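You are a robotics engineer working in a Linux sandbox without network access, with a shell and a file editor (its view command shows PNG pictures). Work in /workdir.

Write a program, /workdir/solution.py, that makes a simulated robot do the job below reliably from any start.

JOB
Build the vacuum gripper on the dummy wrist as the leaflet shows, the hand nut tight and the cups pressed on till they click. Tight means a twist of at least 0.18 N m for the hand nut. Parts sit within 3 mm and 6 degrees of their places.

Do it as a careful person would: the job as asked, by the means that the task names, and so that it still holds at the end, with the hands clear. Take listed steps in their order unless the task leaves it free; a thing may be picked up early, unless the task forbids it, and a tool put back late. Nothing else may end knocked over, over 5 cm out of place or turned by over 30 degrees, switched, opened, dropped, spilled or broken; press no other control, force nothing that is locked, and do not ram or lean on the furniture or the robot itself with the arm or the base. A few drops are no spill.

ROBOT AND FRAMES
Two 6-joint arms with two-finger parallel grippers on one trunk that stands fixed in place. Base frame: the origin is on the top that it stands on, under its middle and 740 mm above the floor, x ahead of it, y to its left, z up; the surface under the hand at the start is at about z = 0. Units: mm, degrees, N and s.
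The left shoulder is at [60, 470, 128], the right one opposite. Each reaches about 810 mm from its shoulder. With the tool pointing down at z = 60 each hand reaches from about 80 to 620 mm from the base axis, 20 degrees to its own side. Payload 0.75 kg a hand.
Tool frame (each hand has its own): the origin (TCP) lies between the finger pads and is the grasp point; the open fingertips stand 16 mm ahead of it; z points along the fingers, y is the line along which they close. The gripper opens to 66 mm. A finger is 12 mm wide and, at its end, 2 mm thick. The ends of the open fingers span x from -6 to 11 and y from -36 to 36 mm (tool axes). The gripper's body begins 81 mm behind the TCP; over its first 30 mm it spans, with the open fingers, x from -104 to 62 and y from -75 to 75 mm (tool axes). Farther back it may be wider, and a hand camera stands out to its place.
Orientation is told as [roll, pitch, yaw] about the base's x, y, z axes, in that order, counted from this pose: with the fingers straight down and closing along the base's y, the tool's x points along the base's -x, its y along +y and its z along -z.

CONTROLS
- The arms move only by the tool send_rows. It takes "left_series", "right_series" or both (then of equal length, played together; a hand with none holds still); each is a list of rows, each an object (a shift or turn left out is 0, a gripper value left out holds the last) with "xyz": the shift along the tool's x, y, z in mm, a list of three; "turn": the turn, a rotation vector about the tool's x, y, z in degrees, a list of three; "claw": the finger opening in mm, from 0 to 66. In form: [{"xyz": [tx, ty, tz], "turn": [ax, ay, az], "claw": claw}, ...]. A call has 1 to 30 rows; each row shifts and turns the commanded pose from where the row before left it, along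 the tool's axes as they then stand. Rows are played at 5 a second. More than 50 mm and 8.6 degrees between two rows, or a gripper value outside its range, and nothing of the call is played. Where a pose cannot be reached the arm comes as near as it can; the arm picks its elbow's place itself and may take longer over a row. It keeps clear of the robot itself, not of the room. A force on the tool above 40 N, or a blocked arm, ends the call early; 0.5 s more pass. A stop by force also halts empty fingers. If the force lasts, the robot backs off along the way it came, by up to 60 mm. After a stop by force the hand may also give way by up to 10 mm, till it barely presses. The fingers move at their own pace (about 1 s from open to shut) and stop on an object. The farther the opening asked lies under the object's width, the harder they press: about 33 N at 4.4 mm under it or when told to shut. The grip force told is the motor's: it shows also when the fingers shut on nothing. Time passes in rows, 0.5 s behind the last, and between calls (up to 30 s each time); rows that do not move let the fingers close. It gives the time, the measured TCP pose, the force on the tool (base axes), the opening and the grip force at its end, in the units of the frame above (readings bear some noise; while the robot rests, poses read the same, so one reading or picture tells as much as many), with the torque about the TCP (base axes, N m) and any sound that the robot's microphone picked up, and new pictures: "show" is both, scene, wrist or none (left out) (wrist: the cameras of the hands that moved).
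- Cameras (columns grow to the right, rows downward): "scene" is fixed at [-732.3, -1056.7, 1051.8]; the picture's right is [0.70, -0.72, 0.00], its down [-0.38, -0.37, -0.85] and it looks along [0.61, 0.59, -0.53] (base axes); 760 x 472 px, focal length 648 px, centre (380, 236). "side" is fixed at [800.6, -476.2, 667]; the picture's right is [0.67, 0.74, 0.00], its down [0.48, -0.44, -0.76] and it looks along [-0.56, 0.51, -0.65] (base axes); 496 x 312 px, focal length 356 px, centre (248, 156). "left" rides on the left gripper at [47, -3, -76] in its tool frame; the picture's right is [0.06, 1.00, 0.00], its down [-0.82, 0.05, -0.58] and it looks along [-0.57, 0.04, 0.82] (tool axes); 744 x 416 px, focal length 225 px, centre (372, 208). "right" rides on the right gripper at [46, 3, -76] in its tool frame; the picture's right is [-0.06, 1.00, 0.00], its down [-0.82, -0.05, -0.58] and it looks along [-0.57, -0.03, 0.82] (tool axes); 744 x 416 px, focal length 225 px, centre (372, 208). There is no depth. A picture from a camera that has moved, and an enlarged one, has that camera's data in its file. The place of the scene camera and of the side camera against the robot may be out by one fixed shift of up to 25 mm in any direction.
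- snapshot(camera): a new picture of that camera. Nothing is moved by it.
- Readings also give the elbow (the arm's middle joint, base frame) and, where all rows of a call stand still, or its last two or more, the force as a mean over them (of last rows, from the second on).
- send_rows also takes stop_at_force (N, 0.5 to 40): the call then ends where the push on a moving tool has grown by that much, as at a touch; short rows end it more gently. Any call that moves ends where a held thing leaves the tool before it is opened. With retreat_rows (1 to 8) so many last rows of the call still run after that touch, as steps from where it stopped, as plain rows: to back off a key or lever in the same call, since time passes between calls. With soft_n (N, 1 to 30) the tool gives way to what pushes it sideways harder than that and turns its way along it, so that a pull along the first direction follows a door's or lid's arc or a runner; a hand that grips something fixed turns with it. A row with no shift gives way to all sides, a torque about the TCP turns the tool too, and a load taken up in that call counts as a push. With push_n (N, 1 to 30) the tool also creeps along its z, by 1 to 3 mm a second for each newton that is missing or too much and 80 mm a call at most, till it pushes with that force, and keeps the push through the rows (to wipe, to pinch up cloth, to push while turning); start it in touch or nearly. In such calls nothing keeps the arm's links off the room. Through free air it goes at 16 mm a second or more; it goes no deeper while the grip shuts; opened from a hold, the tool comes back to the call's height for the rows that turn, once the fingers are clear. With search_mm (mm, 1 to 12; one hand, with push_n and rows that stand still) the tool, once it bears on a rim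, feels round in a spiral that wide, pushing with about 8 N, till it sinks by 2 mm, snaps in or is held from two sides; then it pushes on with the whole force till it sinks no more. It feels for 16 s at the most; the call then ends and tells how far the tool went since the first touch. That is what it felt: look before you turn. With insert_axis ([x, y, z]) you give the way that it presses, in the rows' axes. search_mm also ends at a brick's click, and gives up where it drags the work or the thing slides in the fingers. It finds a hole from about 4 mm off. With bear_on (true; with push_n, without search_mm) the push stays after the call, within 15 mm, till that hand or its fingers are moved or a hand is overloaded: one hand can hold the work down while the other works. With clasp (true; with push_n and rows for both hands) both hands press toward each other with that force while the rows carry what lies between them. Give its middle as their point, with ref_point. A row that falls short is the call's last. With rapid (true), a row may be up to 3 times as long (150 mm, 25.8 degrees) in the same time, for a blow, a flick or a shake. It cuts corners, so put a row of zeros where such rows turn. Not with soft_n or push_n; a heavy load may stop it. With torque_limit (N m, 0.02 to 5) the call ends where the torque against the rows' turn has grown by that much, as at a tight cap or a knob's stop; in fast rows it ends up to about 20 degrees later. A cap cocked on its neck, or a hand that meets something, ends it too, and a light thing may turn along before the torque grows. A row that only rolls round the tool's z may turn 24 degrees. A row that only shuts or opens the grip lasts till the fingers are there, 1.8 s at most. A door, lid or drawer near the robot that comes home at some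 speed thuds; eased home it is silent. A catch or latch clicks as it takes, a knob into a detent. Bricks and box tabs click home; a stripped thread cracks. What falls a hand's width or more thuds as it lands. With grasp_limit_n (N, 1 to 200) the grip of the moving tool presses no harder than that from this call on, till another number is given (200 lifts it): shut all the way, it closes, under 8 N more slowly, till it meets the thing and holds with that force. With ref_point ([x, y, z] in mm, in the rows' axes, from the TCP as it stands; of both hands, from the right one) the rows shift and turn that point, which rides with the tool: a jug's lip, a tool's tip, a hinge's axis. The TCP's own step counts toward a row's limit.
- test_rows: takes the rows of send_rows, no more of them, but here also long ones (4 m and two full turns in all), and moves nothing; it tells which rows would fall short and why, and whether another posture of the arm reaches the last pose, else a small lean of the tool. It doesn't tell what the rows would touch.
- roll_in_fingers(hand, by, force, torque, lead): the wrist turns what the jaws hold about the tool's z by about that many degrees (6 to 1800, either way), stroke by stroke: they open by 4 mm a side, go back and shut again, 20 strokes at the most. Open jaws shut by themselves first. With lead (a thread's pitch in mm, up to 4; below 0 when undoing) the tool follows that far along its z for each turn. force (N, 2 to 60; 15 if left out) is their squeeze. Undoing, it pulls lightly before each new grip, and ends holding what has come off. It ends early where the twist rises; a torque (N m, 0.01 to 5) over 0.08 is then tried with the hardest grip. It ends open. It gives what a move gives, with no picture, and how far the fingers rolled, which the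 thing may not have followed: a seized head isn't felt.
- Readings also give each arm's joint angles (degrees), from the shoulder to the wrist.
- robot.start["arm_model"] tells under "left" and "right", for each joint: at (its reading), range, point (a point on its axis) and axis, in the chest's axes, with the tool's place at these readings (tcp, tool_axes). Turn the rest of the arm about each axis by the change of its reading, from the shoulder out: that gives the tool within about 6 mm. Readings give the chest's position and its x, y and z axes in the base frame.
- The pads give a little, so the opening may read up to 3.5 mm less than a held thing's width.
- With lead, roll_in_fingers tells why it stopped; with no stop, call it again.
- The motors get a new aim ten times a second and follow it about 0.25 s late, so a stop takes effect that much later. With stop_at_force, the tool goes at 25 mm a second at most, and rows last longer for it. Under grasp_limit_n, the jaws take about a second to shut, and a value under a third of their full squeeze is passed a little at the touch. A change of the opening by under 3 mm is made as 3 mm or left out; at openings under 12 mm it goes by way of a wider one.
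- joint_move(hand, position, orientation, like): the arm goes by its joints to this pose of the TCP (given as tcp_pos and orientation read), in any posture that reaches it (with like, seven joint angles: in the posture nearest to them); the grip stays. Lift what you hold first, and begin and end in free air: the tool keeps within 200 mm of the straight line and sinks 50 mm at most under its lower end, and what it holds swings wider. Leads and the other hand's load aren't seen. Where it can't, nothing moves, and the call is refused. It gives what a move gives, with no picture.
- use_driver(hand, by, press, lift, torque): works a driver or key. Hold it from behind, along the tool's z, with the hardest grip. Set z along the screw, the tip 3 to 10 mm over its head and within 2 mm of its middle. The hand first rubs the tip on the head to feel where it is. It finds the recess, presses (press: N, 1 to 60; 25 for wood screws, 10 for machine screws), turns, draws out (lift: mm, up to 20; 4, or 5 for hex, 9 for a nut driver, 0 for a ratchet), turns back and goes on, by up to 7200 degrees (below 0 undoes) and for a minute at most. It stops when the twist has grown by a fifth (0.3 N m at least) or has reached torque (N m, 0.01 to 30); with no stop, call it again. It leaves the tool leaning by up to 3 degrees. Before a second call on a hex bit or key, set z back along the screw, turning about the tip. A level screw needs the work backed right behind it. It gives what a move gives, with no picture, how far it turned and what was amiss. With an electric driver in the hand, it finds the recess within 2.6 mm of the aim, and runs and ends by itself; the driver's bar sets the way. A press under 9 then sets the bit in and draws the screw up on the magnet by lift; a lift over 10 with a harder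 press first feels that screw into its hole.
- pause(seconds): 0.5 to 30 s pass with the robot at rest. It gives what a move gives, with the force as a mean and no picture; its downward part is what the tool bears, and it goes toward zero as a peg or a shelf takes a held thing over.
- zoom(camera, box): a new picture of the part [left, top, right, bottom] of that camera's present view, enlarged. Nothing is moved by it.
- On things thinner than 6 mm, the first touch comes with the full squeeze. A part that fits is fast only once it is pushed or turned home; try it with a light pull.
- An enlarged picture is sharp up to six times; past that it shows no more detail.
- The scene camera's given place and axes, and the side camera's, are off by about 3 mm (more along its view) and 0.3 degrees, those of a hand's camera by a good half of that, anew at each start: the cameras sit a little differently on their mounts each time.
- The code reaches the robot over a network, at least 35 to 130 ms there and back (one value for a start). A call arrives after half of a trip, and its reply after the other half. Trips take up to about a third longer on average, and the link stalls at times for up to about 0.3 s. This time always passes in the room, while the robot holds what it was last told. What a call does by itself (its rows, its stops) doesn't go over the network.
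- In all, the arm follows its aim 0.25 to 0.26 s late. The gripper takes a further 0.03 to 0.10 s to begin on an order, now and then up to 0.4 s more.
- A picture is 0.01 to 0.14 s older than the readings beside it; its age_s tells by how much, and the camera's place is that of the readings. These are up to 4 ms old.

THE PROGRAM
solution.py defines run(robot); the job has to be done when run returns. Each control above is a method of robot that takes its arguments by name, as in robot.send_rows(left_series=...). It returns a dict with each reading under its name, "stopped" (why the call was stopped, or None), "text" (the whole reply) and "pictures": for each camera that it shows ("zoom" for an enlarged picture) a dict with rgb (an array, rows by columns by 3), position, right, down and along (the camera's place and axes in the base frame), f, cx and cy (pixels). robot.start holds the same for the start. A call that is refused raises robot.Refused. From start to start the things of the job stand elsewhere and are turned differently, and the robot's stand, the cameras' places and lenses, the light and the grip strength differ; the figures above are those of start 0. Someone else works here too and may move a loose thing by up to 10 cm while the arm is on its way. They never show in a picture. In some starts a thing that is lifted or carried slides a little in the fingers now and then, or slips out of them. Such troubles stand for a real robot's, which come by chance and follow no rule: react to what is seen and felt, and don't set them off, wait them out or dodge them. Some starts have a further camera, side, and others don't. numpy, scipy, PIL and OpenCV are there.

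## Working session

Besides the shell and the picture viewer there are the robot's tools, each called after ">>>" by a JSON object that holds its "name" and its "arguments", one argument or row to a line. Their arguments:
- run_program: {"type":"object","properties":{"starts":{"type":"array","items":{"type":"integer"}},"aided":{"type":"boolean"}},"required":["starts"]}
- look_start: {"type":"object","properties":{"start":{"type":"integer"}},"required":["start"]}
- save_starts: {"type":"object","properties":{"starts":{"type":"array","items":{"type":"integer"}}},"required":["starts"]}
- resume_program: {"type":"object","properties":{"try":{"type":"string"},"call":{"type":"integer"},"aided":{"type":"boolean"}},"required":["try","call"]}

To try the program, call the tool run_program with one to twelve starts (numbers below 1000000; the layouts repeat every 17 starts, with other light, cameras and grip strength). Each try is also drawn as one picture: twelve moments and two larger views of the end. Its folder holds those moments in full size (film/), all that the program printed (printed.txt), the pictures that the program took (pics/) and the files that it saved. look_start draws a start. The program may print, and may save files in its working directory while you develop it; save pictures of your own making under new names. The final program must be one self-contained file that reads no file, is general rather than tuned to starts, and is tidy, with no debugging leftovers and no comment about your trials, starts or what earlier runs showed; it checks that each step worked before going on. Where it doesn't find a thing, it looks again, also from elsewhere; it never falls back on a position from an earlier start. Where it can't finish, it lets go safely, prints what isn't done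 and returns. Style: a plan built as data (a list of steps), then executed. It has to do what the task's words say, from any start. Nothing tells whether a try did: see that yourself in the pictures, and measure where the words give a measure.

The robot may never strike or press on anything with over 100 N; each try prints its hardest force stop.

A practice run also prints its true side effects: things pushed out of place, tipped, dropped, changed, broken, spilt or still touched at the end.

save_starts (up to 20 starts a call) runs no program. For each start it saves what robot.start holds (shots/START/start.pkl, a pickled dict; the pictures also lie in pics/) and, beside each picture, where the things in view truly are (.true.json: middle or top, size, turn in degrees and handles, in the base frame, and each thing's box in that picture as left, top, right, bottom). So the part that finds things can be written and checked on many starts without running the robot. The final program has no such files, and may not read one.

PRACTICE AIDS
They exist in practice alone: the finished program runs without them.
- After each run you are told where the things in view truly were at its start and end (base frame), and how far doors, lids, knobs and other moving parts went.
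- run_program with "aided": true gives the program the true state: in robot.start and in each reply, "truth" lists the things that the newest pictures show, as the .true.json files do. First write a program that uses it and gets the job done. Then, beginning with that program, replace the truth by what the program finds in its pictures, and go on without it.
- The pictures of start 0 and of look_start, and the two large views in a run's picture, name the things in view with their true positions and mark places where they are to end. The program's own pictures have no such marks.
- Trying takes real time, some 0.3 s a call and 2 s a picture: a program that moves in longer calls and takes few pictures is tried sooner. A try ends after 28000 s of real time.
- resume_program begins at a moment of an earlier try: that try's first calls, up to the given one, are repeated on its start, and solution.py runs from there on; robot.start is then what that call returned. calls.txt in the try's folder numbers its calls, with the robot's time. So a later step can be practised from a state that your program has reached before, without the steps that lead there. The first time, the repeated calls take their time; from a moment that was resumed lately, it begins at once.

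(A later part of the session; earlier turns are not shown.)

```bash
cd /workdir && cat dev/p1_geom.py dev/p2_vision.py
```

```text
import collections
import functools
import itertools
import math

import cv2
import numpy as np
from scipy.spatial import ConvexHull, cKDTree
from scipy.spatial.transform import Rotation

# ---------------------------------------------------------------- poses (4 x 4, mm)

UP = np.array([0.0, 0.0, 1.0])
TOOL_DOWN = np.diag([-1.0, 1.0, -1.0])


def unit(v):
    return np.asarray(v, float) / max(np.linalg.norm(v), 1e-12)


def pose(rot=None, at=(0, 0, 0)):
    T = np.eye(4)
    if rot is not None:
        T[:3, :3] = rot
    T[:3, 3] = at
    return T


def shift(x=0.0, y=0.0, z=0.0):
    return pose(None, (x, y, z))


def rotation(vector_deg):
    return cv2.Rodrigues(np.radians(np.asarray(vector_deg, float)))[0]


def turn(x=0.0, y=0.0, z=0.0):
    return pose(rotation((x, y, z)))


def rotvec(rot):
    return Rotation.from_matrix(rot[:3, :3]).as_rotvec(degrees=True)


def inv(T):
    return pose(T[:3, :3].T, -T[:3, :3].T @ T[:3, 3])


def apply(T, points):
    return np.asarray(points, float) @ T[:3, :3].T + T[:3, 3]


def standing(x, y, yaw=0.0, z=0.0):
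    return shift(x, y, z) @ turn(z=yaw)


def yaw_of(T):
    return math.degrees(math.atan2(T[1, 0], T[0, 0]))


def angle_between(a, b):
    return math.degrees(math.atan2(np.linalg.norm(np.cross(a, b)), np.dot(a, b)))


def swing(a, b):
    """The smallest rotation that takes direction a to direction b."""
    axis = np.cross(a, b)
    if np.linalg.norm(axis) < 1e-9:
        axis = np.cross(a, (1, 0, 0) if abs(unit(a)[0]) < 0.9 else (0, 1, 0))
    return rotation(unit(axis) * angle_between(a, b))


def wrap(deg, period=360.0):
    return (deg + period / 2) % period - period / 2


def blend(A, B, s):
    rot = A[:3, :3] @ rotation(s * rotvec(A[:3, :3].T @ B[:3, :3]))
    return pose(rot, (1 - s) * A[:3, 3] + s * B[:3, 3])


def twist(T):
    """A small motion as three shifts and three turns."""
    return np.r_[T[:3, 3], rotvec(T)]


def slopes(function, x, step=0.01):
    """The derivatives of a vector function at x, a column for each input."""
    here = function(x)
    return np.array([function(x + step * e) - here for e in np.eye(len(x))]).T / step


def apart(A, B):
    """Distance (mm) and angle (degrees) between two poses."""
    return (float(np.linalg.norm(A[:3, 3] - B[:3, 3])),
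            float(np.linalg.norm(rotvec(A[:3, :3].T @ B[:3, :3]))))


# ---------------------------------------------------------------- arm kinematics

SHOULDER = {"left": np.array([60.0, 470.0, 128.0]), "right": np.array([60.0, -470.0, 128.0])}
UPPER_ARM, ELBOW_BEND, FOREARM, TOOL_LENGTH = 305.85, 11.22, 300.0, 199.8
JOINT_RANGE = np.array([[-170, 170], [-100, 66], [24, 172], [-170, 170], [8, 122], [-170, 170]], float)


def rot_y(deg):
    c, s = math.cos(math.radians(deg)), math.sin(math.radians(deg))
    return np.array([[c, 0, s], [0, 1, 0], [-s, 0, c]])


def rot_z(deg):
    c, s = math.cos(math.radians(deg)), math.sin(math.radians(deg))
    return np.array([[c, -s, 0], [s, c, 0], [0, 0, 1]])


def links(side, q):
    """Elbow, wrist centre and tool pose at the joint angles q."""
    waist = rot_z(q[0])
    elbow = SHOULDER[side] + waist @ rot_y(q[1] + ELBOW_BEND)[:, 2] * UPPER_ARM
    fore = waist @ rot_y(q[1] + q[2])
    wrist = elbow + fore[:, 2] * FOREARM
    rot = fore @ rot_z(q[3]) @ rot_y(q[4]) @ rot_z(q[5])
    return elbow, wrist, pose(rot, wrist + rot[:, 2] * TOOL_LENGTH)


def forward(side, q):
    return links(side, q)[2]


def inverse(side, T):
    """Joint angles (elbow up, wrist bent forward) for a tool pose, or None."""
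    x, y, z = T[:3, 3] - T[:3, 2] * TOOL_LENGTH - SHOULDER[side]
    out = math.hypot(x, y)
    cosine = (out * out + z * z - UPPER_ARM ** 2 - FOREARM ** 2) / (2 * UPPER_ARM * FOREARM)
    if abs(cosine) >= 1:
        return None
    bend = math.acos(cosine)
    lean = math.atan2(out, z) - math.atan2(FOREARM * math.sin(bend), UPPER_ARM + FOREARM * cosine)
    q = [math.degrees(math.atan2(y, x)), math.degrees(lean) - ELBOW_BEND, math.degrees(bend) + ELBOW_BEND]
    W = (rot_z(q[0]) @ rot_y(q[1] + q[2])).T @ T[:3, :3]
    wrist = [math.atan2(W[1, 2], W[0, 2]), math.acos(min(1.0, max(-1.0, W[2, 2]))), math.atan2(W[2, 1], -W[2, 0])]
    return np.array(q + [math.degrees(a) for a in wrist])


def posture(side, T, slack=0.0):
    """Joint angles for a tool pose, if they keep clear of the joints' ends and of a straight arm."""
    q = inverse(side, T)
    if q is None or (q < JOINT_RANGE[:, 0] + slack).any() or (q > JOINT_RANGE[:, 1] - slack).any():
        return None
    return q


# ---------------------------------------------------------------- shapes

class Shape:
    """A part as boxes and upright cone sections, with the edges that a camera sees on it."""

    def __init__(self, middle=0.0, step=2.0, coarse=1.0):
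        self.middle, self.step, self.coarse = middle, step, coarse
        self.boxes, self.cones, self.hulls, self.lines, self.rings, self.limbs = [], [], [], [], [], []

    def box(self, length, width, z0, z1, x=0.0, y=0.0, edges=True, foot=True):
        lo, hi = np.array([x - length / 2, y - width / 2, z0]), np.array([x + length / 2, y + width / 2, z1])
        self.boxes.append((lo, hi))
        corners = [np.where(k, hi, lo) for k in itertools.product((0, 1), repeat=3)]
        for a, b in itertools.combinations(corners, 2):
            if edges and np.count_nonzero(a != b) == 1 and (foot or max(a[2], b[2]) > z0):
                self.lines.append((a, b))
        return self

    def cone(self, z0, z1, r0, r1=None, x=0.0, y=0.0, rims=(1, 1), limbs=True):
        r1 = r0 if r1 is None else r1
        self.cones.append((x, y, z0, z1, r0, r1))
        if limbs:
            self.limbs.append(self.cones[-1])
        self.rings += [(x, y, z, r) for z, r, on in ((z0, r0, rims[0]), (z1, r1, rims[1])) if on]
        return self

    def ring(self, z, r, x=0.0, y=0.0):
        self.rings.append((x, y, z, r))
        return self

    def hull(self, corners):
        self.hulls.append(np.unique(ConvexHull(corners).equations.round(6), axis=0))
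        return self

    def add(self, other, x=0.0, z=0.0):
        self.boxes += [(lo + (x, 0, z), hi + (x, 0, z)) for lo, hi in other.boxes]
        self.lines += [(a + (x, 0, z), b + (x, 0, z)) for a, b in other.lines]
        self.rings += [tuple(np.add(ring, (x, 0, z, 0))) for ring in other.rings]
        self.cones += [tuple(np.add(cone, (x, 0, z, z, 0, 0))) for cone in other.cones]
        self.limbs += [tuple(np.add(cone, (x, 0, z, z, 0, 0))) for cone in other.limbs]
        return self

    def cloud(self):
        """Points all over the surface."""
        gap, points = 2.5 * self.step + 1, []
        for lo, hi in self.boxes:
            ticks = [np.linspace(a, b, math.ceil((b - a) / gap) + 1) for a, b in zip(lo, hi)]
            grid = np.stack(np.meshgrid(*ticks), -1).reshape(-1, 3)
            points.append(grid[((grid == lo) | (grid == hi)).any(1)])
        for x, y, z0, z1, r0, r1 in self.cones:
            a = np.linspace(0, 2 * math.pi, max(8, round(2 * math.pi * max(r0, r1) / gap)), endpoint=False)
            for s in np.linspace(0, 1, math.ceil((z1 - z0) / gap) + 1):
                r = r0 + s * (r1 - r0)
                points.append(np.c_[x + r * np.cos(a), y + r * np.sin(a), np.full(len(a), z0 + s * (z1 - z0))])
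        return np.vstack(points)

    def distance(self, points):
        """About how far the nearest of the points is from the shape; negative inside."""
        gaps = [np.maximum(lo - points, points - hi).max(1) for lo, hi in self.boxes]
        gaps += [(points @ planes[:, :3].T + planes[:, 3]).max(1) for planes in self.hulls]
        for x, y, z0, z1, r0, r1 in self.cones:
            beside = np.hypot(points[:, 0] - x, points[:, 1] - y) - max(r0, r1)
            gaps.append(np.maximum(beside, np.maximum(z0 - points[:, 2], points[:, 2] - z1)))
        return float(np.min(gaps, initial=1000.0))

    def outline(self, eye, step):
        """Points on the edges and limbs as seen from eye, and the edges' directions there."""
        lines = list(self.lines)
        for x, y, z0, z1, r0, r1 in self.limbs:
            slope = (r1 - r0) / (z1 - z0)
            cosine = (r0 + slope * (eye[2] - z0)) / max(math.hypot(eye[0] - x, eye[1] - y), 1e-6)
            for side in (-1, 1) if abs(cosine) < 1 else ():
                a = math.atan2(eye[1] - y, eye[0] - x) + side * math.acos(cosine)
                lines.append(tuple(np.array([x + r * math.cos(a), y + r * math.sin(a), z])
                                   for z, r in ((z0, r0), (z1, r1))))
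        points, tangents = [], []
        for a, b in lines:
            n = max(1, round(math.dist(a, b) / step))
            points.append(a + (b - a) * ((np.arange(n) + 0.5) / n)[:, None])
            tangents.append(np.tile(unit(b - a), (n, 1)))
        for x, y, z, r in self.rings:
            n = max(10, round(2 * math.pi * r / step))
            a = (np.arange(n) + 0.5) * 2 * math.pi / n
            points.append(np.c_[x + r * np.cos(a), y + r * np.sin(a), np.full(n, z)])
            tangents.append(np.c_[-np.sin(a), np.cos(a), np.zeros(n)])
        return np.vstack(points), np.vstack(tangents)

    def hides(self, points, eye, grow=-0.12):
        """Whether the line of sight from eye to each point passes through the shape."""
        ray = eye - points
        ray = np.where(np.abs(ray) < 1e-9, 1e-9, ray)
        hit = np.zeros(len(points), bool)
        for lo, hi in self.boxes:
            a, b = (lo - grow - points) / ray, (hi + grow - points) / ray
            hit |= np.maximum(np.minimum(a, b).max(1), 0) < np.minimum(np.maximum(a, b).min(1), 1)
        for planes in self.hulls:
            rate = ray @ planes[:, :3].T + 1e-12
            t = (grow - points @ planes[:, :3].T - planes[:, 3]) / rate
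            hit |= np.where(rate < 0, t, 0).max(1, initial=0) < np.where(rate > 0, t, 1).min(1, initial=1)
        for x, y, z0, z1, r0, r1 in self.cones:
            a, b = (z0 - grow - points[:, 2]) / ray[:, 2], (z1 + grow - points[:, 2]) / ray[:, 2]
            t0, t1 = np.maximum(np.minimum(a, b), 0), np.minimum(np.maximum(a, b), 1)
            slope = (r1 - r0) / (z1 - z0)
            dx, dy = points[:, 0] - x, points[:, 1] - y
            r, dr = r0 + grow * math.hypot(1, slope) + slope * (points[:, 2] - z0), slope * ray[:, 2]
            A = ray[:, 0] ** 2 + ray[:, 1] ** 2 - dr ** 2
            B = dx * ray[:, 0] + dy * ray[:, 1] - r * dr
            C = dx ** 2 + dy ** 2 - r ** 2
            vertex = np.clip(-B / np.where(np.abs(A) < 1e-9, 1e-9, A), t0, np.maximum(t0, t1))
            hit |= (t0 < t1) & (np.min([(A * t + 2 * B) * t + C for t in (t0, t1, vertex)], axis=0) < 0)
        return hit


class Squashed:
    """A soft shape, scaled along its own axes."""

    def __init__(self, shape, scale):
        self.shape, self.scale = shape, np.asarray(scale, float)
        self.middle, self.step, self.coarse = shape.middle, shape.step, shape.coarse

    def outline(self, eye, step):
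        return tuple(a * self.scale for a in self.shape.outline(eye / self.scale, step))

    def hides(self, points, eye, grow=-0.12):
        return self.shape.hides(points / self.scale, eye / self.scale, grow)


# ---------------------------------------------------------------- pictures

class View:
    """A picture with its camera; T is the camera's pose as the robot reads it."""

    def __init__(self, picture):
        self.rgb = np.ascontiguousarray(picture["rgb"], np.uint8)
        self.h, self.w = self.rgb.shape[:2]
        self.f, self.centre = picture["f"], np.array([picture["cx"], picture["cy"]]) - 0.5
        u, _, vt = np.linalg.svd(np.array([picture[k] for k in ("right", "down", "along")], float).T)
        self.T = pose(u @ vt, picture["position"])
        self.smooth = cv2.GaussianBlur(self.rgb.astype(np.float32), (0, 0), 0.8)
        r, g, b = np.moveaxis(np.log(self.smooth + 30.0), 2, 0)
        self.tone = np.dstack([(r + g + b) / 3, 1.3 * (r - g), 1.3 * (g - b)])

    def project(self, points):
        """Pixels of points given in the camera's frame."""
        return self.centre + self.f * points[..., :2] / np.maximum(points[..., 2:], 1.0)

    def rays(self, pixels):
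        flat = (np.asarray(pixels, float) - self.centre) / self.f
        return np.concatenate([flat, np.ones(flat.shape[:-1] + (1,))], axis=-1)

    def inside(self, pixels, margin=2):
        return ((pixels >= margin) & (pixels <= (self.w - 1 - margin, self.h - 1 - margin))).all(-1)

    def sample(self, image, pixels):
        grid = pixels.astype(np.float32)
        return cv2.remap(image, grid[..., 0], grid[..., 1], cv2.INTER_LINEAR, borderMode=cv2.BORDER_REPLICATE)

    def nearest_edges(self, pixels, normals, reach):
        """Offset along each normal to the likeliest edge within reach, and that edge's contrast."""
        step = max(0.7, reach / 14)
        s = np.arange(-math.ceil(reach / step) - 2, math.ceil(reach / step) + 3) * step
        across = pixels[:, None] + s[None, :, None] * normals[:, None]
        along = (normals[:, ::-1] * (1, -1))[:, None] * 1.5
        rises = []
        for image in (self.tone, self.smooth):
            profile = sum(self.sample(image, across + k * along) for k in (-1, 0, 1)) / 3
            rises.append(np.linalg.norm(profile[:, 2:] - profile[:, :-2], axis=2) / (2 * step))
        contrast, s = rises[0][:, 1:-1], s[2:-2]
        before, here, after = rises[1][:, :-2], rises[1][:, 1:-1], rises[1][:, 2:]
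        merit = np.where((here >= before) & (here > after), np.minimum(contrast, 0.05 + 0.3 * contrast), 0)
        pick = np.arange(len(pixels)), (merit * np.exp(-(s / reach) ** 2 * 1.2)).argmax(1)
        a, b, c = before[pick], here[pick], after[pick]
        fine = np.clip(0.5 * (a - c) / np.minimum(a - 2 * b + c, -1e-9), -0.5, 0.5)
        return s[pick[1]] + fine * step, np.where(merit[pick] > 0, contrast[pick], 0)


# ---------------------------------------------------------------- fitting shapes to pictures

def seen_edges(view, shape, X, others, step):
    """A shape's visible edge points in the base frame, with their pixels and normals in the picture."""
    eye = view.T[:3, 3]
    own_eye = apply(inv(X), eye)
    local, tangents = shape.outline(own_eye, step)
    points = apply(X, local)
    to_camera = inv(view.T)
    near = apply(to_camera, points)
    keep = (near[:, 2] > 15) & view.inside(view.project(near), 3)
    keep[keep] = ~shape.hides(local[keep], own_eye)
    for other, Y in others:
        back = inv(Y)
        keep[keep] = ~other.hides(apply(back, points[keep]), apply(back, eye), 0.5)
    pixels = view.project(near[keep])
    ahead = view.project(near[keep] + 0.1 * tangents[keep] @ (to_camera @ X)[:3, :3].T) - pixels
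    normals = ahead[:, ::-1] * (-1, 1) / np.maximum(np.linalg.norm(ahead, axis=1, keepdims=True), 1e-9)
    return points[keep], pixels, normals


def edge_equations(view, shape, X, others, frame, reach):
    """For each edge point: how its pixel moves with the pose (in frame), its offset (mm) and contrast."""
    points, pixels, normals = seen_edges(view, shape, X, others, shape.step)
    if len(points) == 0:
        return np.zeros((0, 6)), np.zeros(0), np.zeros(0)
    near = apply(inv(view.T), points)
    scale = view.f / np.median(near[:, 2])
    offset, contrast = view.nearest_edges(pixels, normals, max(reach * scale, 2.0))
    by_near = np.c_[normals, -(normals * near[:, :2]).sum(1) / near[:, 2]] * (view.f / near[:, 2:] / scale)
    by_shift = by_near @ (view.T[:3, :3].T @ frame[:3, :3])
    by_turn = np.cross(apply(inv(frame), points), by_shift) * (math.pi / 180)
    return np.c_[by_shift, by_turn], offset / scale, contrast


class Fit:
    """A fitted pose, the share of its edge points that lie on edges of the picture, and its uncertainty."""

    def __init__(self, X, support=0.0, count=0, covariance=None):
        self.X, self.support, self.count, self.covariance = X, support, count, covariance
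        self.score = support * count / (count + 15)


def refine(view, shape, X, spread, others=(), level=False, reaches=(4, 3, 2, 1.4, 1, 0.7, 0.5)):
    """Move the shape till its edges lie on the picture's edges.

    spread: how far it may be from X (3 x mm, 3 x degrees), along its own axes or, with level, the base's.
    """
    prior, frame = X, X @ shift(z=shape.middle)
    if level:
        frame = shift(*frame[:3, 3])
    stiffness = np.diag(1.0 / np.square(np.asarray(spread, float)))
    grain = np.linalg.norm(X[:3, 3] - view.T[:3, 3]) / view.f
    for reach in np.multiply(reaches, max(shape.coarse, 1.0)):
        J, offset, contrast = edge_equations(view, shape, X, others, frame, reach)
        if len(offset) < 10:
            return Fit(X)
        so_far = twist(inv(frame) @ X @ inv(prior) @ frame)
        trust = np.clip((contrast - 0.006) / 0.03, 0, 1) * min(1.0, 60 / len(offset))
        change = np.zeros(6)
        for width in np.maximum(reach * np.array([1, 0.6, 0.35, 0.25, 0.2]), 0.6 * grain):
            weight = trust / (1 + ((offset - J @ change) / width) ** 2) ** 2 / width ** 2
            normal = J.T @ (J * weight[:, None]) + stiffness
            change = np.linalg.solve(normal, J.T @ (weight * offset) - stiffness @ so_far)
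        X = frame @ pose(rotation(change[3:]), change[:3]) @ inv(frame) @ X
    on_edge = (np.abs(offset - J @ change) < max(0.3, 1.0 * grain)) & (contrast > 0.008)
    return Fit(X, float(on_edge.mean()), len(offset), np.linalg.inv(normal))


def align(view, shape, guesses, reach, others=(), keep=3):
    """Slide each guessed pose over the picture by up to reach (mm); the best matches, best first."""
    eye = view.T[:3, 3]
    depth = max(apply(inv(view.T), apply(guesses[0], (0, 0, shape.middle)))[2], 40.0)
    shrink = min(1.0, depth / view.f / shape.coarse)
    tone = cv2.resize(view.tone, None, fx=shrink, fy=shrink, interpolation=cv2.INTER_AREA)
    gx, gy = cv2.Sobel(tone, cv2.CV_32F, 1, 0, scale=0.125), cv2.Sobel(tone, cv2.CV_32F, 0, 1, scale=0.125)
    xx, xy, yy = (gx * gx).sum(2), (gx * gy).sum(2), (gy * gy).sum(2)
    size = np.sqrt(xx + yy) + 1e-6
    R = max(1, math.ceil(reach * view.f * shrink / depth))
    maps = []
    for a in np.arange(12) * math.pi / 12:
        agree = ((xx - yy) * math.cos(2 * a) + 2 * xy * math.sin(2 * a)) / size ** 2
        strength = np.clip(2 * agree - 1, 0, 1) * size ** 2 / (size ** 2 + 0.03 ** 2)
        maps.append(np.pad(cv2.GaussianBlur(strength.astype(np.float32), (0, 0), 1.0), R + 1))
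    found = []
    for X in guesses:
        _, pixels, normals = seen_edges(view, shape, X, others, 1.5 * shape.step)
        bins = np.round(np.arctan2(normals[:, 1], normals[:, 0]) * 12 / math.pi).astype(int) % 12
        score = np.zeros((2 * R + 1, 2 * R + 1), np.float32)
        for (u, v), b in zip(np.round((pixels + 0.5) * shrink + 0.5).astype(int), bins):
            score += maps[b][v:v + 2 * R + 1, u:u + 2 * R + 1]
        middle = apply(inv(view.T), apply(X, (0, 0, shape.middle)))
        for _ in range(2):
            v, u = np.unravel_index(score.argmax(), score.shape)
            to = view.rays(view.project(middle) + (np.array([u, v]) - R) / shrink)
            about_eye = pose(view.T[:3, :3] @ swing(middle, to) @ view.T[:3, :3].T)
            found.append((float(score[v, u]) / (len(pixels) + 15), shift(*eye) @ about_eye @ shift(*-eye) @ X))
            score[max(v - 4, 0):v + 5, max(u - 4, 0):u + 5] = 0
    return [X for _, X in sorted(found, key=lambda f: -f[0])[:keep]]


def locate(view, shape, guesses, reach, spread, others=(), keep=3, level=False):
    """The best fit of the shape near any of the guessed poses."""
    fits = [refine(view, shape, X, spread, others, level) for X in align(view, shape, guesses, reach, others, keep)]
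    return max(fits, key=lambda f: f.score)
```

```bash
cd /workdir && cat dev/p3_parts.py dev/p4_arm.py
```

```text
# ---------------------------------------------------------------- the parts and the hand

SOCKETS = (87.0, 47.0, -47.0, -87.0)
STUD = Shape().cone(42, 98.5, 3.9, rims=(0, 0)).cone(98.5, 100, 3.9, 2.96, rims=(0, 1), limbs=False)


def wrist_shape():
    s = Shape(25, 2.5).box(109.75, 89.72, 0, 7.7, foot=False).cone(7.7, 33, 25.1, rims=(0, 0)).cone(33, 42, 31.5)
    s.add(STUD)
    for x in (-1, 1):
        s.cone(42, 67.5, 3, x=19 * x, rims=(0, 0)).cone(67.5, 69, 3, 1.95, x=19 * x, rims=(0, 1), limbs=False)
        s.ring(10.6, 4, 45.2 * x, 35.1).ring(10.6, 4, 45.2 * x, -35.1)
    return s


def drilled_bar(length, width, height, holes, step=2.5):
    s = Shape(height / 2, step).box(length, width, 0, height)
    for x, r in holes:
        for at in {x, -x}:
            s.ring(height, r, at)
    return s


def stem_shape():
    s = Shape(25, 1.0, 0.5).cone(0, 11.34, 5.91, rims=(1, 0)).ring(4.03, 5.91).ring(6.13, 5.91)
    s.cone(11.34, 15.46, 9).cone(15.46, 41, 5, rims=(0, 0)).cone(41, 42.68, 5, 4.07, rims=(0, 1), limbs=False)
    return s.cone(42.68, 49.5, 3.49, rims=(0, 0)).cone(49.5, 51, 3.49, 2.48, rims=(0, 1), limbs=False).ring(51, 1.44)


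def nut_shape():
    s = Shape(9, 1.2, 0.6).cone(0, 6.2, 7.75, rims=(1, 0)).cone(6.2, 17.6, 14)
    return s.cone(17.6, 18, 14, 4.26, rims=(0, 1), limbs=False)


def cup_shape():
    s = Shape(12, 1.2, 0.6).cone(0, 8, 7.8, rims=(1, 0)).cone(8, 13, 7.8, 13.45, rims=(0, 1))
    return s.cone(13, 18, 13.45, 8, rims=(0, 0), limbs=False).cone(18, 24, 8, 15, rims=(0, 1), limbs=False)


def leaflet_shape():
    """The leaning sheet with its printed grid; the origin is under the middle of its lower edge."""
    def at(y, up):
        return apply(shift(z=4) @ turn(y=28), (0, y, up))

    s = Shape(100, 8.0, 3.0)
    s.lines += [(at(y, 0), at(y, 297)) for y in (-210, 210)] + [(at(-210, up), at(210, up)) for up in (0, 297)]
    s.lines += [(at(y, 8), at(y, 269)) for y in (-67, 67)] + [(at(-201, up), at(201, up)) for up in (95, 182, 269)]
    s.hull([corner for y in (-212, 212) for corner in (at(y, -2) + (0.5, 0, 0), at(y, 299) + (0.5, 0, 0), (190, y, 0))])
    s.cloud = np.array([at(y, up) for y in range(-210, 211, 15) for up in range(0, 301, 15)]
                       + [(x, y, z) for x in range(20, 191, 17) for y in (-210, 210) for z in range(0, x, 17)])
    return s


FINGERTIP = 15.5
FINGER = ((FINGERTIP, -3, 9, 2), (-5, -11, 13, 8), (-25, -19, 20, 14), (-47, -28, 28, 19), (-75, -21, 21, 19))


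@functools.lru_cache(maxsize=None)
def hand_shape(gap):
    """The gripper in its tool frame: two fingers, rail, camera, bracket and wrist."""
    s = Shape(step=6.0)
    for side in (-1, 1):
        s.hull([(x, side * (gap / 2 + y), z) for z, x0, x1, thick in FINGER for x in (x0, x1) for y in (0, thick)])
    return s


BODY = (Shape(step=6.0).box(44, 152, -98, -74).box(42, 22, -96, -71, x=42).box(78, 48, -136, -92, x=-79)
        .box(76, 70, -235, -86, x=-3))
LEAFLET = leaflet_shape()
POLE = Shape(step=5.0).cone(0, 120, 48).cone(120, 450, 25, x=-15)


class Kind:
    """A kind of thing: its looks, its ways of resting, its grip, and the heights of its first touch and its seat."""

    def __init__(self, name, shape, colour, levels=(0.0,), tilts=(), width=0.0, grip=(0, 0), pad=2.5, seat=0.0, entry=0.0):
        self.name, self.shape, self.colour = name, shape, colour
        self.width, (self.grip_z, self.grip_depth), self.pad = width, grip, pad
        self.seat, self.lift = seat, entry - seat
        self.round, self.opening = not shape.boxes, min(width + 14, 66)
        self.size = np.ptp(shape.cloud, axis=0)
        self.rests = [shift(z=level) for level in levels]
        for tilt in tilts:
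            T = turn(y=tilt) @ shift(z=-shape.middle)
            self.rests.append(shift(z=-apply(T, shape.cloud)[:, 2].min()) @ T)

    def grip(self, lean, depth):
        """The tool's pose in the part's frame: leaning by that angle, its tips that far past the gripped spot."""
        return shift(z=self.grip_z) @ turn(y=-lean) @ pose(TOOL_DOWN) @ shift(-self.pad, 0, depth - FINGERTIP)

    def deepest(self, X, slant):
        """How far past the gripped spot fingers of that slant may go without coming under the part at X."""
        height = apply(X, (0, 0, self.grip_z))[2] - apply(X, self.shape.cloud)[:, 2].min()
        return min(self.grip_depth, (height - 0.8 - 6 * math.sin(math.radians(slant))) / math.cos(math.radians(slant)))


WRIST = Kind("dummy wrist", wrist_shape(), "grey")
HOLDER = Kind("stem holder", drilled_bar(170, 40, 17, ((20, 6.5), (60, 6.5))), "grey")
REST = Kind("strip rest", Shape(7).box(170, 16, 0, 4).box(16, 50, 0, 14, x=68).box(16, 50, 0, 14, x=-68), "wood")
ADAPTER = Kind("adapter", drilled_bar(58, 49.9, 15.8, ((0, 4.46), (19, 3.47)), 2.0), "orange",
               width=50, grip=(10, 6.5), seat=42, entry=100)
MANIFOLD = Kind("manifold", drilled_bar(200, 36, 21.9, ((0, 4.14), (19, 3.1), (47, 6.04), (87, 6.04))), "blue",
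                width=36, grip=(13, 9), seat=58, entry=100)
STEM = Kind("stem", stem_shape(), "brass", tilts=(99,), width=10, grip=(31, 11), seat=68.6, entry=80)
STRIP = Kind("clamp strip", drilled_bar(200, 26, 8, ((0, 4.4), (47, 5.5), (87, 5.5))), "grey", levels=(14, 0),
             width=26, grip=(5, 5), seat=84.1, entry=119.6)
NUT = Kind("hand nut", nut_shape(), "red", tilts=(90, 180), width=28, grip=(12, 7), pad=0.0, seat=92, entry=100)
CUP = Kind("cup", cup_shape(), "green", tilts=(82, 180), width=30, grip=(17, 8), seat=109.6, entry=118.6)
KINDS = (ADAPTER, MANIFOLD, STEM, STRIP, NUT, CUP, HOLDER)


def tilt_of(X):
    return angle_between(X[:3, 2], UP)


def lies(X):
    return 30 < tilt_of(X) < 150


class Thing:
    def __init__(self, kind, X):
        self.kind, self.X = kind, X

    @property
    def middle(self):
        return apply(self.X, (0, 0, self.kind.shape.middle))

    @property
    def cloud(self):
        return apply(self.X, self.kind.shape.cloud)

    @property
    def upright(self):
        return tilt_of(self.X) < 30


# ---------------------------------------------------------------- where the hands truly are

class Reckoning:
    """A Kalman filter for what the readings miss, with the dummy wrist as its landmark.

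    For each arm: lasting joint offsets, offsets that go with the posture, and the camera's shift on its mount.
    """

    LASTING = (1.5, 1.5, 1.5, 4.0, 3.0, 3.0)
    PASSING = (0.15, 0.25, 0.25, 0.3, 0.3, 0.2)
    FIRST = {"left": 0, "right": 15}

    def __init__(self):
        self.x = np.zeros(33)
        self.P = np.diag(np.square(2 * (self.LASTING + self.PASSING + (1.2, 1.2, 1.2)) + (100.0, 100.0, 30.0)))
        self.last = {}

    def offsets(self, side, x=None):
        own = (self.x if x is None else x)[self.FIRST[side]:]
        return own[:6] + own[6:12]

    def mount_shift(self, side, x=None):
        return shift(*(self.x if x is None else x)[self.FIRST[side] + 12:][:3])

    def camera(self, arm, q, x=None):
        return forward(arm.side, q + self.offsets(arm.side, x)) @ self.mount_shift(arm.side, x) @ arm.mount

    def wrist(self, x=None):
        return standing(*(self.x if x is None else x)[30:])

    def observe(self, arm, view, shape, fit, level=None):
        """Learn from the fitted wrist, or from a part that stands upright at that level; False if it cannot be."""
        passing = np.arange(6, 12) + self.FIRST[arm.side]
        travel = np.linalg.norm((view.q - self.last.get(arm.side, view.q)) * (1, 1, 1, 1, 1, 0.3))
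        fade, noise = np.ones(33), np.zeros(33)
        fade[passing] = math.exp(-0.01 - travel / 80)
        noise[passing] = (1 - fade[passing] ** 2) * np.square(self.PASSING)
        noise[30:] = 0.01
        start, P = self.x * fade, self.P * np.outer(fade, fade) + np.diag(noise)

        middle = shift(z=shape.middle)
        seen = inv(view.T) @ fit.X @ middle
        upright = standing(fit.X[0, 3], fit.X[1, 3], yaw_of(fit.X), level or 0.0)
        rows = np.arange(6) if level is None else np.arange(2, 5)

        def misfit(x):
            expected = self.wrist(x) if level is None else upright
            return twist(inv(expected @ middle) @ self.camera(arm, view.q, x) @ seen)[rows]

        sight = np.r_[0.003 * inv(seen)[:3, 3], 0, 0, 0]
        R = (3 * fit.covariance + np.outer(sight, sight) + np.diag([0.01] * 3 + [0.01] * 3))[np.ix_(rows, rows)]
        x = start
        for _ in range(3):
            H = slopes(misfit, x)
            surprise = H @ (x - start) - misfit(x)
            spread = np.linalg.inv(H @ P @ H.T + R)
            x = start + P @ H.T @ spread @ surprise
        self.chi = surprise @ spread @ surprise
        if self.chi > 100:
            return False
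        self.x, self.P, self.last[arm.side] = x, P - P @ H.T @ spread @ H @ P, view.q
        view.T = self.camera(arm, view.q)
        fit.X = view.T @ seen @ inv(middle)
        return True


# ---------------------------------------------------------------- moving an arm

class Trouble(Exception):
    """A step did not go as planned."""


def raised(side, T, height):
    """The pose lifted by that height, the fingers leaning outward as far as the arm's reach asks for; or None."""
    axis = unit(np.cross(T[:3, 3] - SHOULDER[side], UP))
    for lean in range(0, 46, 3):
        lifted = pose(rotation(axis * lean) @ T[:3, :3], T[:3, 3] + height * UP)
        q = inverse(side, lifted)
        if q is not None and q[2] > JOINT_RANGE[2, 0] + 4 and q[4] < JOINT_RANGE[4, 1]:
            return lifted
    return None


class Arm:
    """One arm: keeps track of its command and makes up for the friction of its joints."""

    def __init__(self, robot, side, reckoning):
        self.robot, self.side, self.reckoning = robot, side, reckoning
        # how far a reading stays off the command while its joint turns forward, and backward
        self.lag = np.array([[-0.17, 0.3, 0.1, -0.15, 0.0, -0.1], [0.15, 1.6, 0.75, 0.15, 0.15, 0.2]])
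        self.held, self.in_hand, self.heard = None, None, ""
        self.take(robot.start)
        self.aim = self.at_rest()
        view = View(robot.start["pictures"][side])
        self.mount = inv(forward(side, self.q)) @ view.T
        self.focal, self.centre, self.size = view.f, view.centre, np.array([view.w, view.h], float)

    def take(self, reply):
        self.reply, side = reply, self.side
        rot = Rotation.from_euler("xyz", reply[side + "_orientation"], degrees=True).as_matrix()
        self.q = inverse(side, pose(rot @ TOOL_DOWN, reply[side + "_tcp_pos"]))
        self.gap = reply[side + "_finger_gap"]
        self.force = np.array(reply[side + "_contact_force"])
        self.heard += "".join(line for line in reply.get("text", "").splitlines() if line.startswith("heard"))
        return reply

    @property
    def T(self):
        return forward(self.side, self.q + self.reckoning.offsets(self.side))

    @property
    def lens_pose(self):
        """The camera in the tool frame."""
        return self.reckoning.mount_shift(self.side) @ self.mount

    def hand(self):
        """The fingers as something that hides things from the camera."""
        return hand_shape(round(self.gap)), self.T

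    def reading_for(self, T):
        q = None if T is None else inverse(self.side, T)
        if q is None:
            raise Trouble("a pose is out of reach")
        return q - self.reckoning.offsets(self.side)

    def lags(self, q):
        """The forward and backward lag in this posture: the shoulder's grows with the reach."""
        reach = np.linalg.norm((links(self.side, q)[1] - SHOULDER[self.side])[:2])
        return self.lag + np.outer((0.003, 0.0045), np.eye(6)[1]) * (reach - 400)

    def at_rest(self):
        """The command under which the arm stays where it is."""
        return self.q - self.lags(self.q).mean(0)

    def rows(self, aims, pace):
        rows, q = [], self.aim
        for aim in aims:
            n = max(1, math.ceil(np.abs(aim - q).max() / (7.0 * pace)))
            while True:
                poses = [forward(self.side, q + (aim - q) * k / n) for k in range(n + 1)]
                steps = [twist(inv(a) @ b) for a, b in zip(poses, poses[1:])]
                if all(np.linalg.norm(s[:3]) < 45 * pace and np.linalg.norm(s[3:]) < 8.2 * pace for s in steps):
                    break
                n += 1
            rows += [{"xyz": s[:3].tolist(), "turn": s[3:].tolist()} for s in steps]
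            q = aim
        return rows

    def send(self, rows, **options):
        return self.take(self.robot.send_rows(**{self.side + "_series": rows}, **options))

    def command(self, aims, pace=1.0, **options):
        """Play these joint commands one after the other."""
        rows = self.rows(aims, pace)
        self.aim = aims[-1]
        for k in range(0, len(rows), 30):
            if self.send(rows[k:k + 30], **options)["stopped"]:
                why = self.reply["stopped"]
                self.rest()
                raise Trouble("the move was stopped: %s" % why)

    def follow(self, readings, pace=1.0, free=True, **options):
        """Take the joints through these readings, leading each by its friction."""
        aims, q, lag, way = [], self.q, self.q - self.aim, np.zeros(6)
        for goal in readings:
            moving = np.abs(goal - q) > 0.02
            way = np.where(moving, np.sign(goal - q), way)
            forward_lag, backward_lag = self.lags(goal)
            ahead = np.where(way > 0, forward_lag, np.where(way < 0, backward_lag, lag))
            if np.abs(ahead - lag).max() > 0.3:
                aims.append(q - (0.8 * ahead + 0.2 * lag))
            q, lag = np.where(moving, goal, q), ahead
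            aims.append(q - lag)
        before = self.q
        self.command(aims, pace, **options)
        if free:
            for j in np.flatnonzero((self.q - before) * way > 0.04):
                miss = np.clip(self.q[j] - q[j], -0.6, 0.6)
                self.lag[:, j] += miss * np.where((way[j] > 0, way[j] < 0), 0.6, 0.2)

    def line(self, goal, step=12.0, start=None):
        """Readings along the straight line to a pose."""
        start = self.T if start is None else start
        distance, angle = apart(start, goal)
        n = max(1, math.ceil(max(distance, 5 * angle) / step))
        return [self.reading_for(blend(start, goal, k / n)) for k in range(1, n + 1)]

    def slide(self, goal, step=12.0, **options):
        self.follow(self.line(goal, step), **options)

    def sink(self, goal, heights):
        """Come down to each of these heights over a pose; the shoulder, which sticks most, never turns back."""
        for height in heights:
            height = min(height, self.T[2, 3] - goal[2, 3] - 1.0)
            readings = np.array(self.line(shift(z=height) @ goal, 5.0))
            readings[:, 1] = np.maximum(readings[:, 1], self.q[1] + 0.03)
            self.follow(readings)

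    def settle(self, goal, frame, within, tries=3):
        """Nudge wrist and waist till frame, which rides on the tool, is over where goal puts it."""
        def miss(q):
            tool = forward(self.side, q + self.reckoning.offsets(self.side))
            there, here = goal @ frame, tool @ frame
            return np.r_[(here - there)[:2, 3], rotvec(here[:3, :3] @ there[:3, :3].T)] / within

        for _ in range(tries):
            off = miss(self.q)
            if np.abs(off).max() < 1:
                return
            J = slopes(miss, self.q)
            for joints in ([3, 4, 5], [0, 3, 4, 5]):
                change = np.zeros(6)
                change[joints] = np.linalg.lstsq(J[:, joints], -off, rcond=None)[0]
                if np.abs(off + J @ change).max() < 0.7:
                    break
            self.follow([self.q + change / 2, self.q + change])

    def rise(self, height):
        """Straight up, out of whatever the hand or its load is touching."""
        clear = shift(z=min(height, 12)) @ self.T
        top = raised(self.side, self.T, height)
        self.follow(self.line(clear, 4.0) + (self.line(top, 8.0, clear) if top is not None else []), free=False)

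    def press(self, force, rows, **options):
        """A call in which the tool presses straight down; afterwards it rests where it has got to."""
        self.send(rows, push_n=force, insert_axis=(self.T[:3, :3].T @ -UP).tolist(), **options)
        self.rest()

    def rest(self):
        """Give the arm a known command under which it stays where it is."""
        self.aim = self.at_rest()
        T = forward(self.side, self.aim)
        angles = Rotation.from_matrix(T[:3, :3] @ TOOL_DOWN).as_euler("xyz", degrees=True)
        self.take(self.robot.joint_move(hand=self.side, position=T[:3, 3].tolist(), orientation=angles.tolist(),
                                        like=list(self.reply[self.side + "_joint angles"])))

    def roll(self, to, step=24.0, **options):
        """Turn the last joint to that angle; whether it was stopped on the way."""
        by = to - self.aim[5]
        n = max(1, math.ceil(abs(by) / step))
        self.aim = np.r_[self.aim[:5], to]
        stopped = self.send([{"turn": [0, 0, by / n]}] * n, **options)["stopped"]
        if stopped:
            self.rest()
        return bool(stopped)

    def twisting(self):
        """The torque with which the hand turns clockwise, as seen from behind it."""
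        return -float(np.dot(self.reply[self.side + "_ft_torque"], self.T[:3, 2]))

    def claw(self, gap):
        self.send([{"claw": float(gap)}])

    def look(self, points=None, margin=8.0):
        """A picture, enlarged on these points (base frame) if any are given."""
        low, high = np.zeros(2), self.size
        if points is not None:
            near = apply(inv(self.T @ self.lens_pose), points)
            near = near[near[:, 2] > 20]
            if len(near):
                pixels = self.centre + self.focal * near[:, :2] / near[:, 2:]
                rim = margin * self.focal / np.median(near[:, 2])
                low, high = np.clip(pixels.min(0) - rim, 0, self.size), np.clip(pixels.max(0) + rim, 0, self.size)
        size = self.size * max(((high - low) / self.size).max(), 1 / 6)
        if size[0] > 0.85 * self.size[0]:
            picture = self.robot.snapshot(camera=self.side)["pictures"][self.side]
        else:
            corner = np.clip((low + high - size) / 2, 0, self.size - size)
            picture = self.robot.zoom(camera=self.side, box=[*corner.tolist(), *(corner + size).tolist()])
            picture = picture["pictures"]["zoom"]
        view = View(picture)
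        view.q = self.q = inverse(self.side, view.T @ inv(self.mount))
        view.T = self.reckoning.camera(self, view.q)
        return view
```

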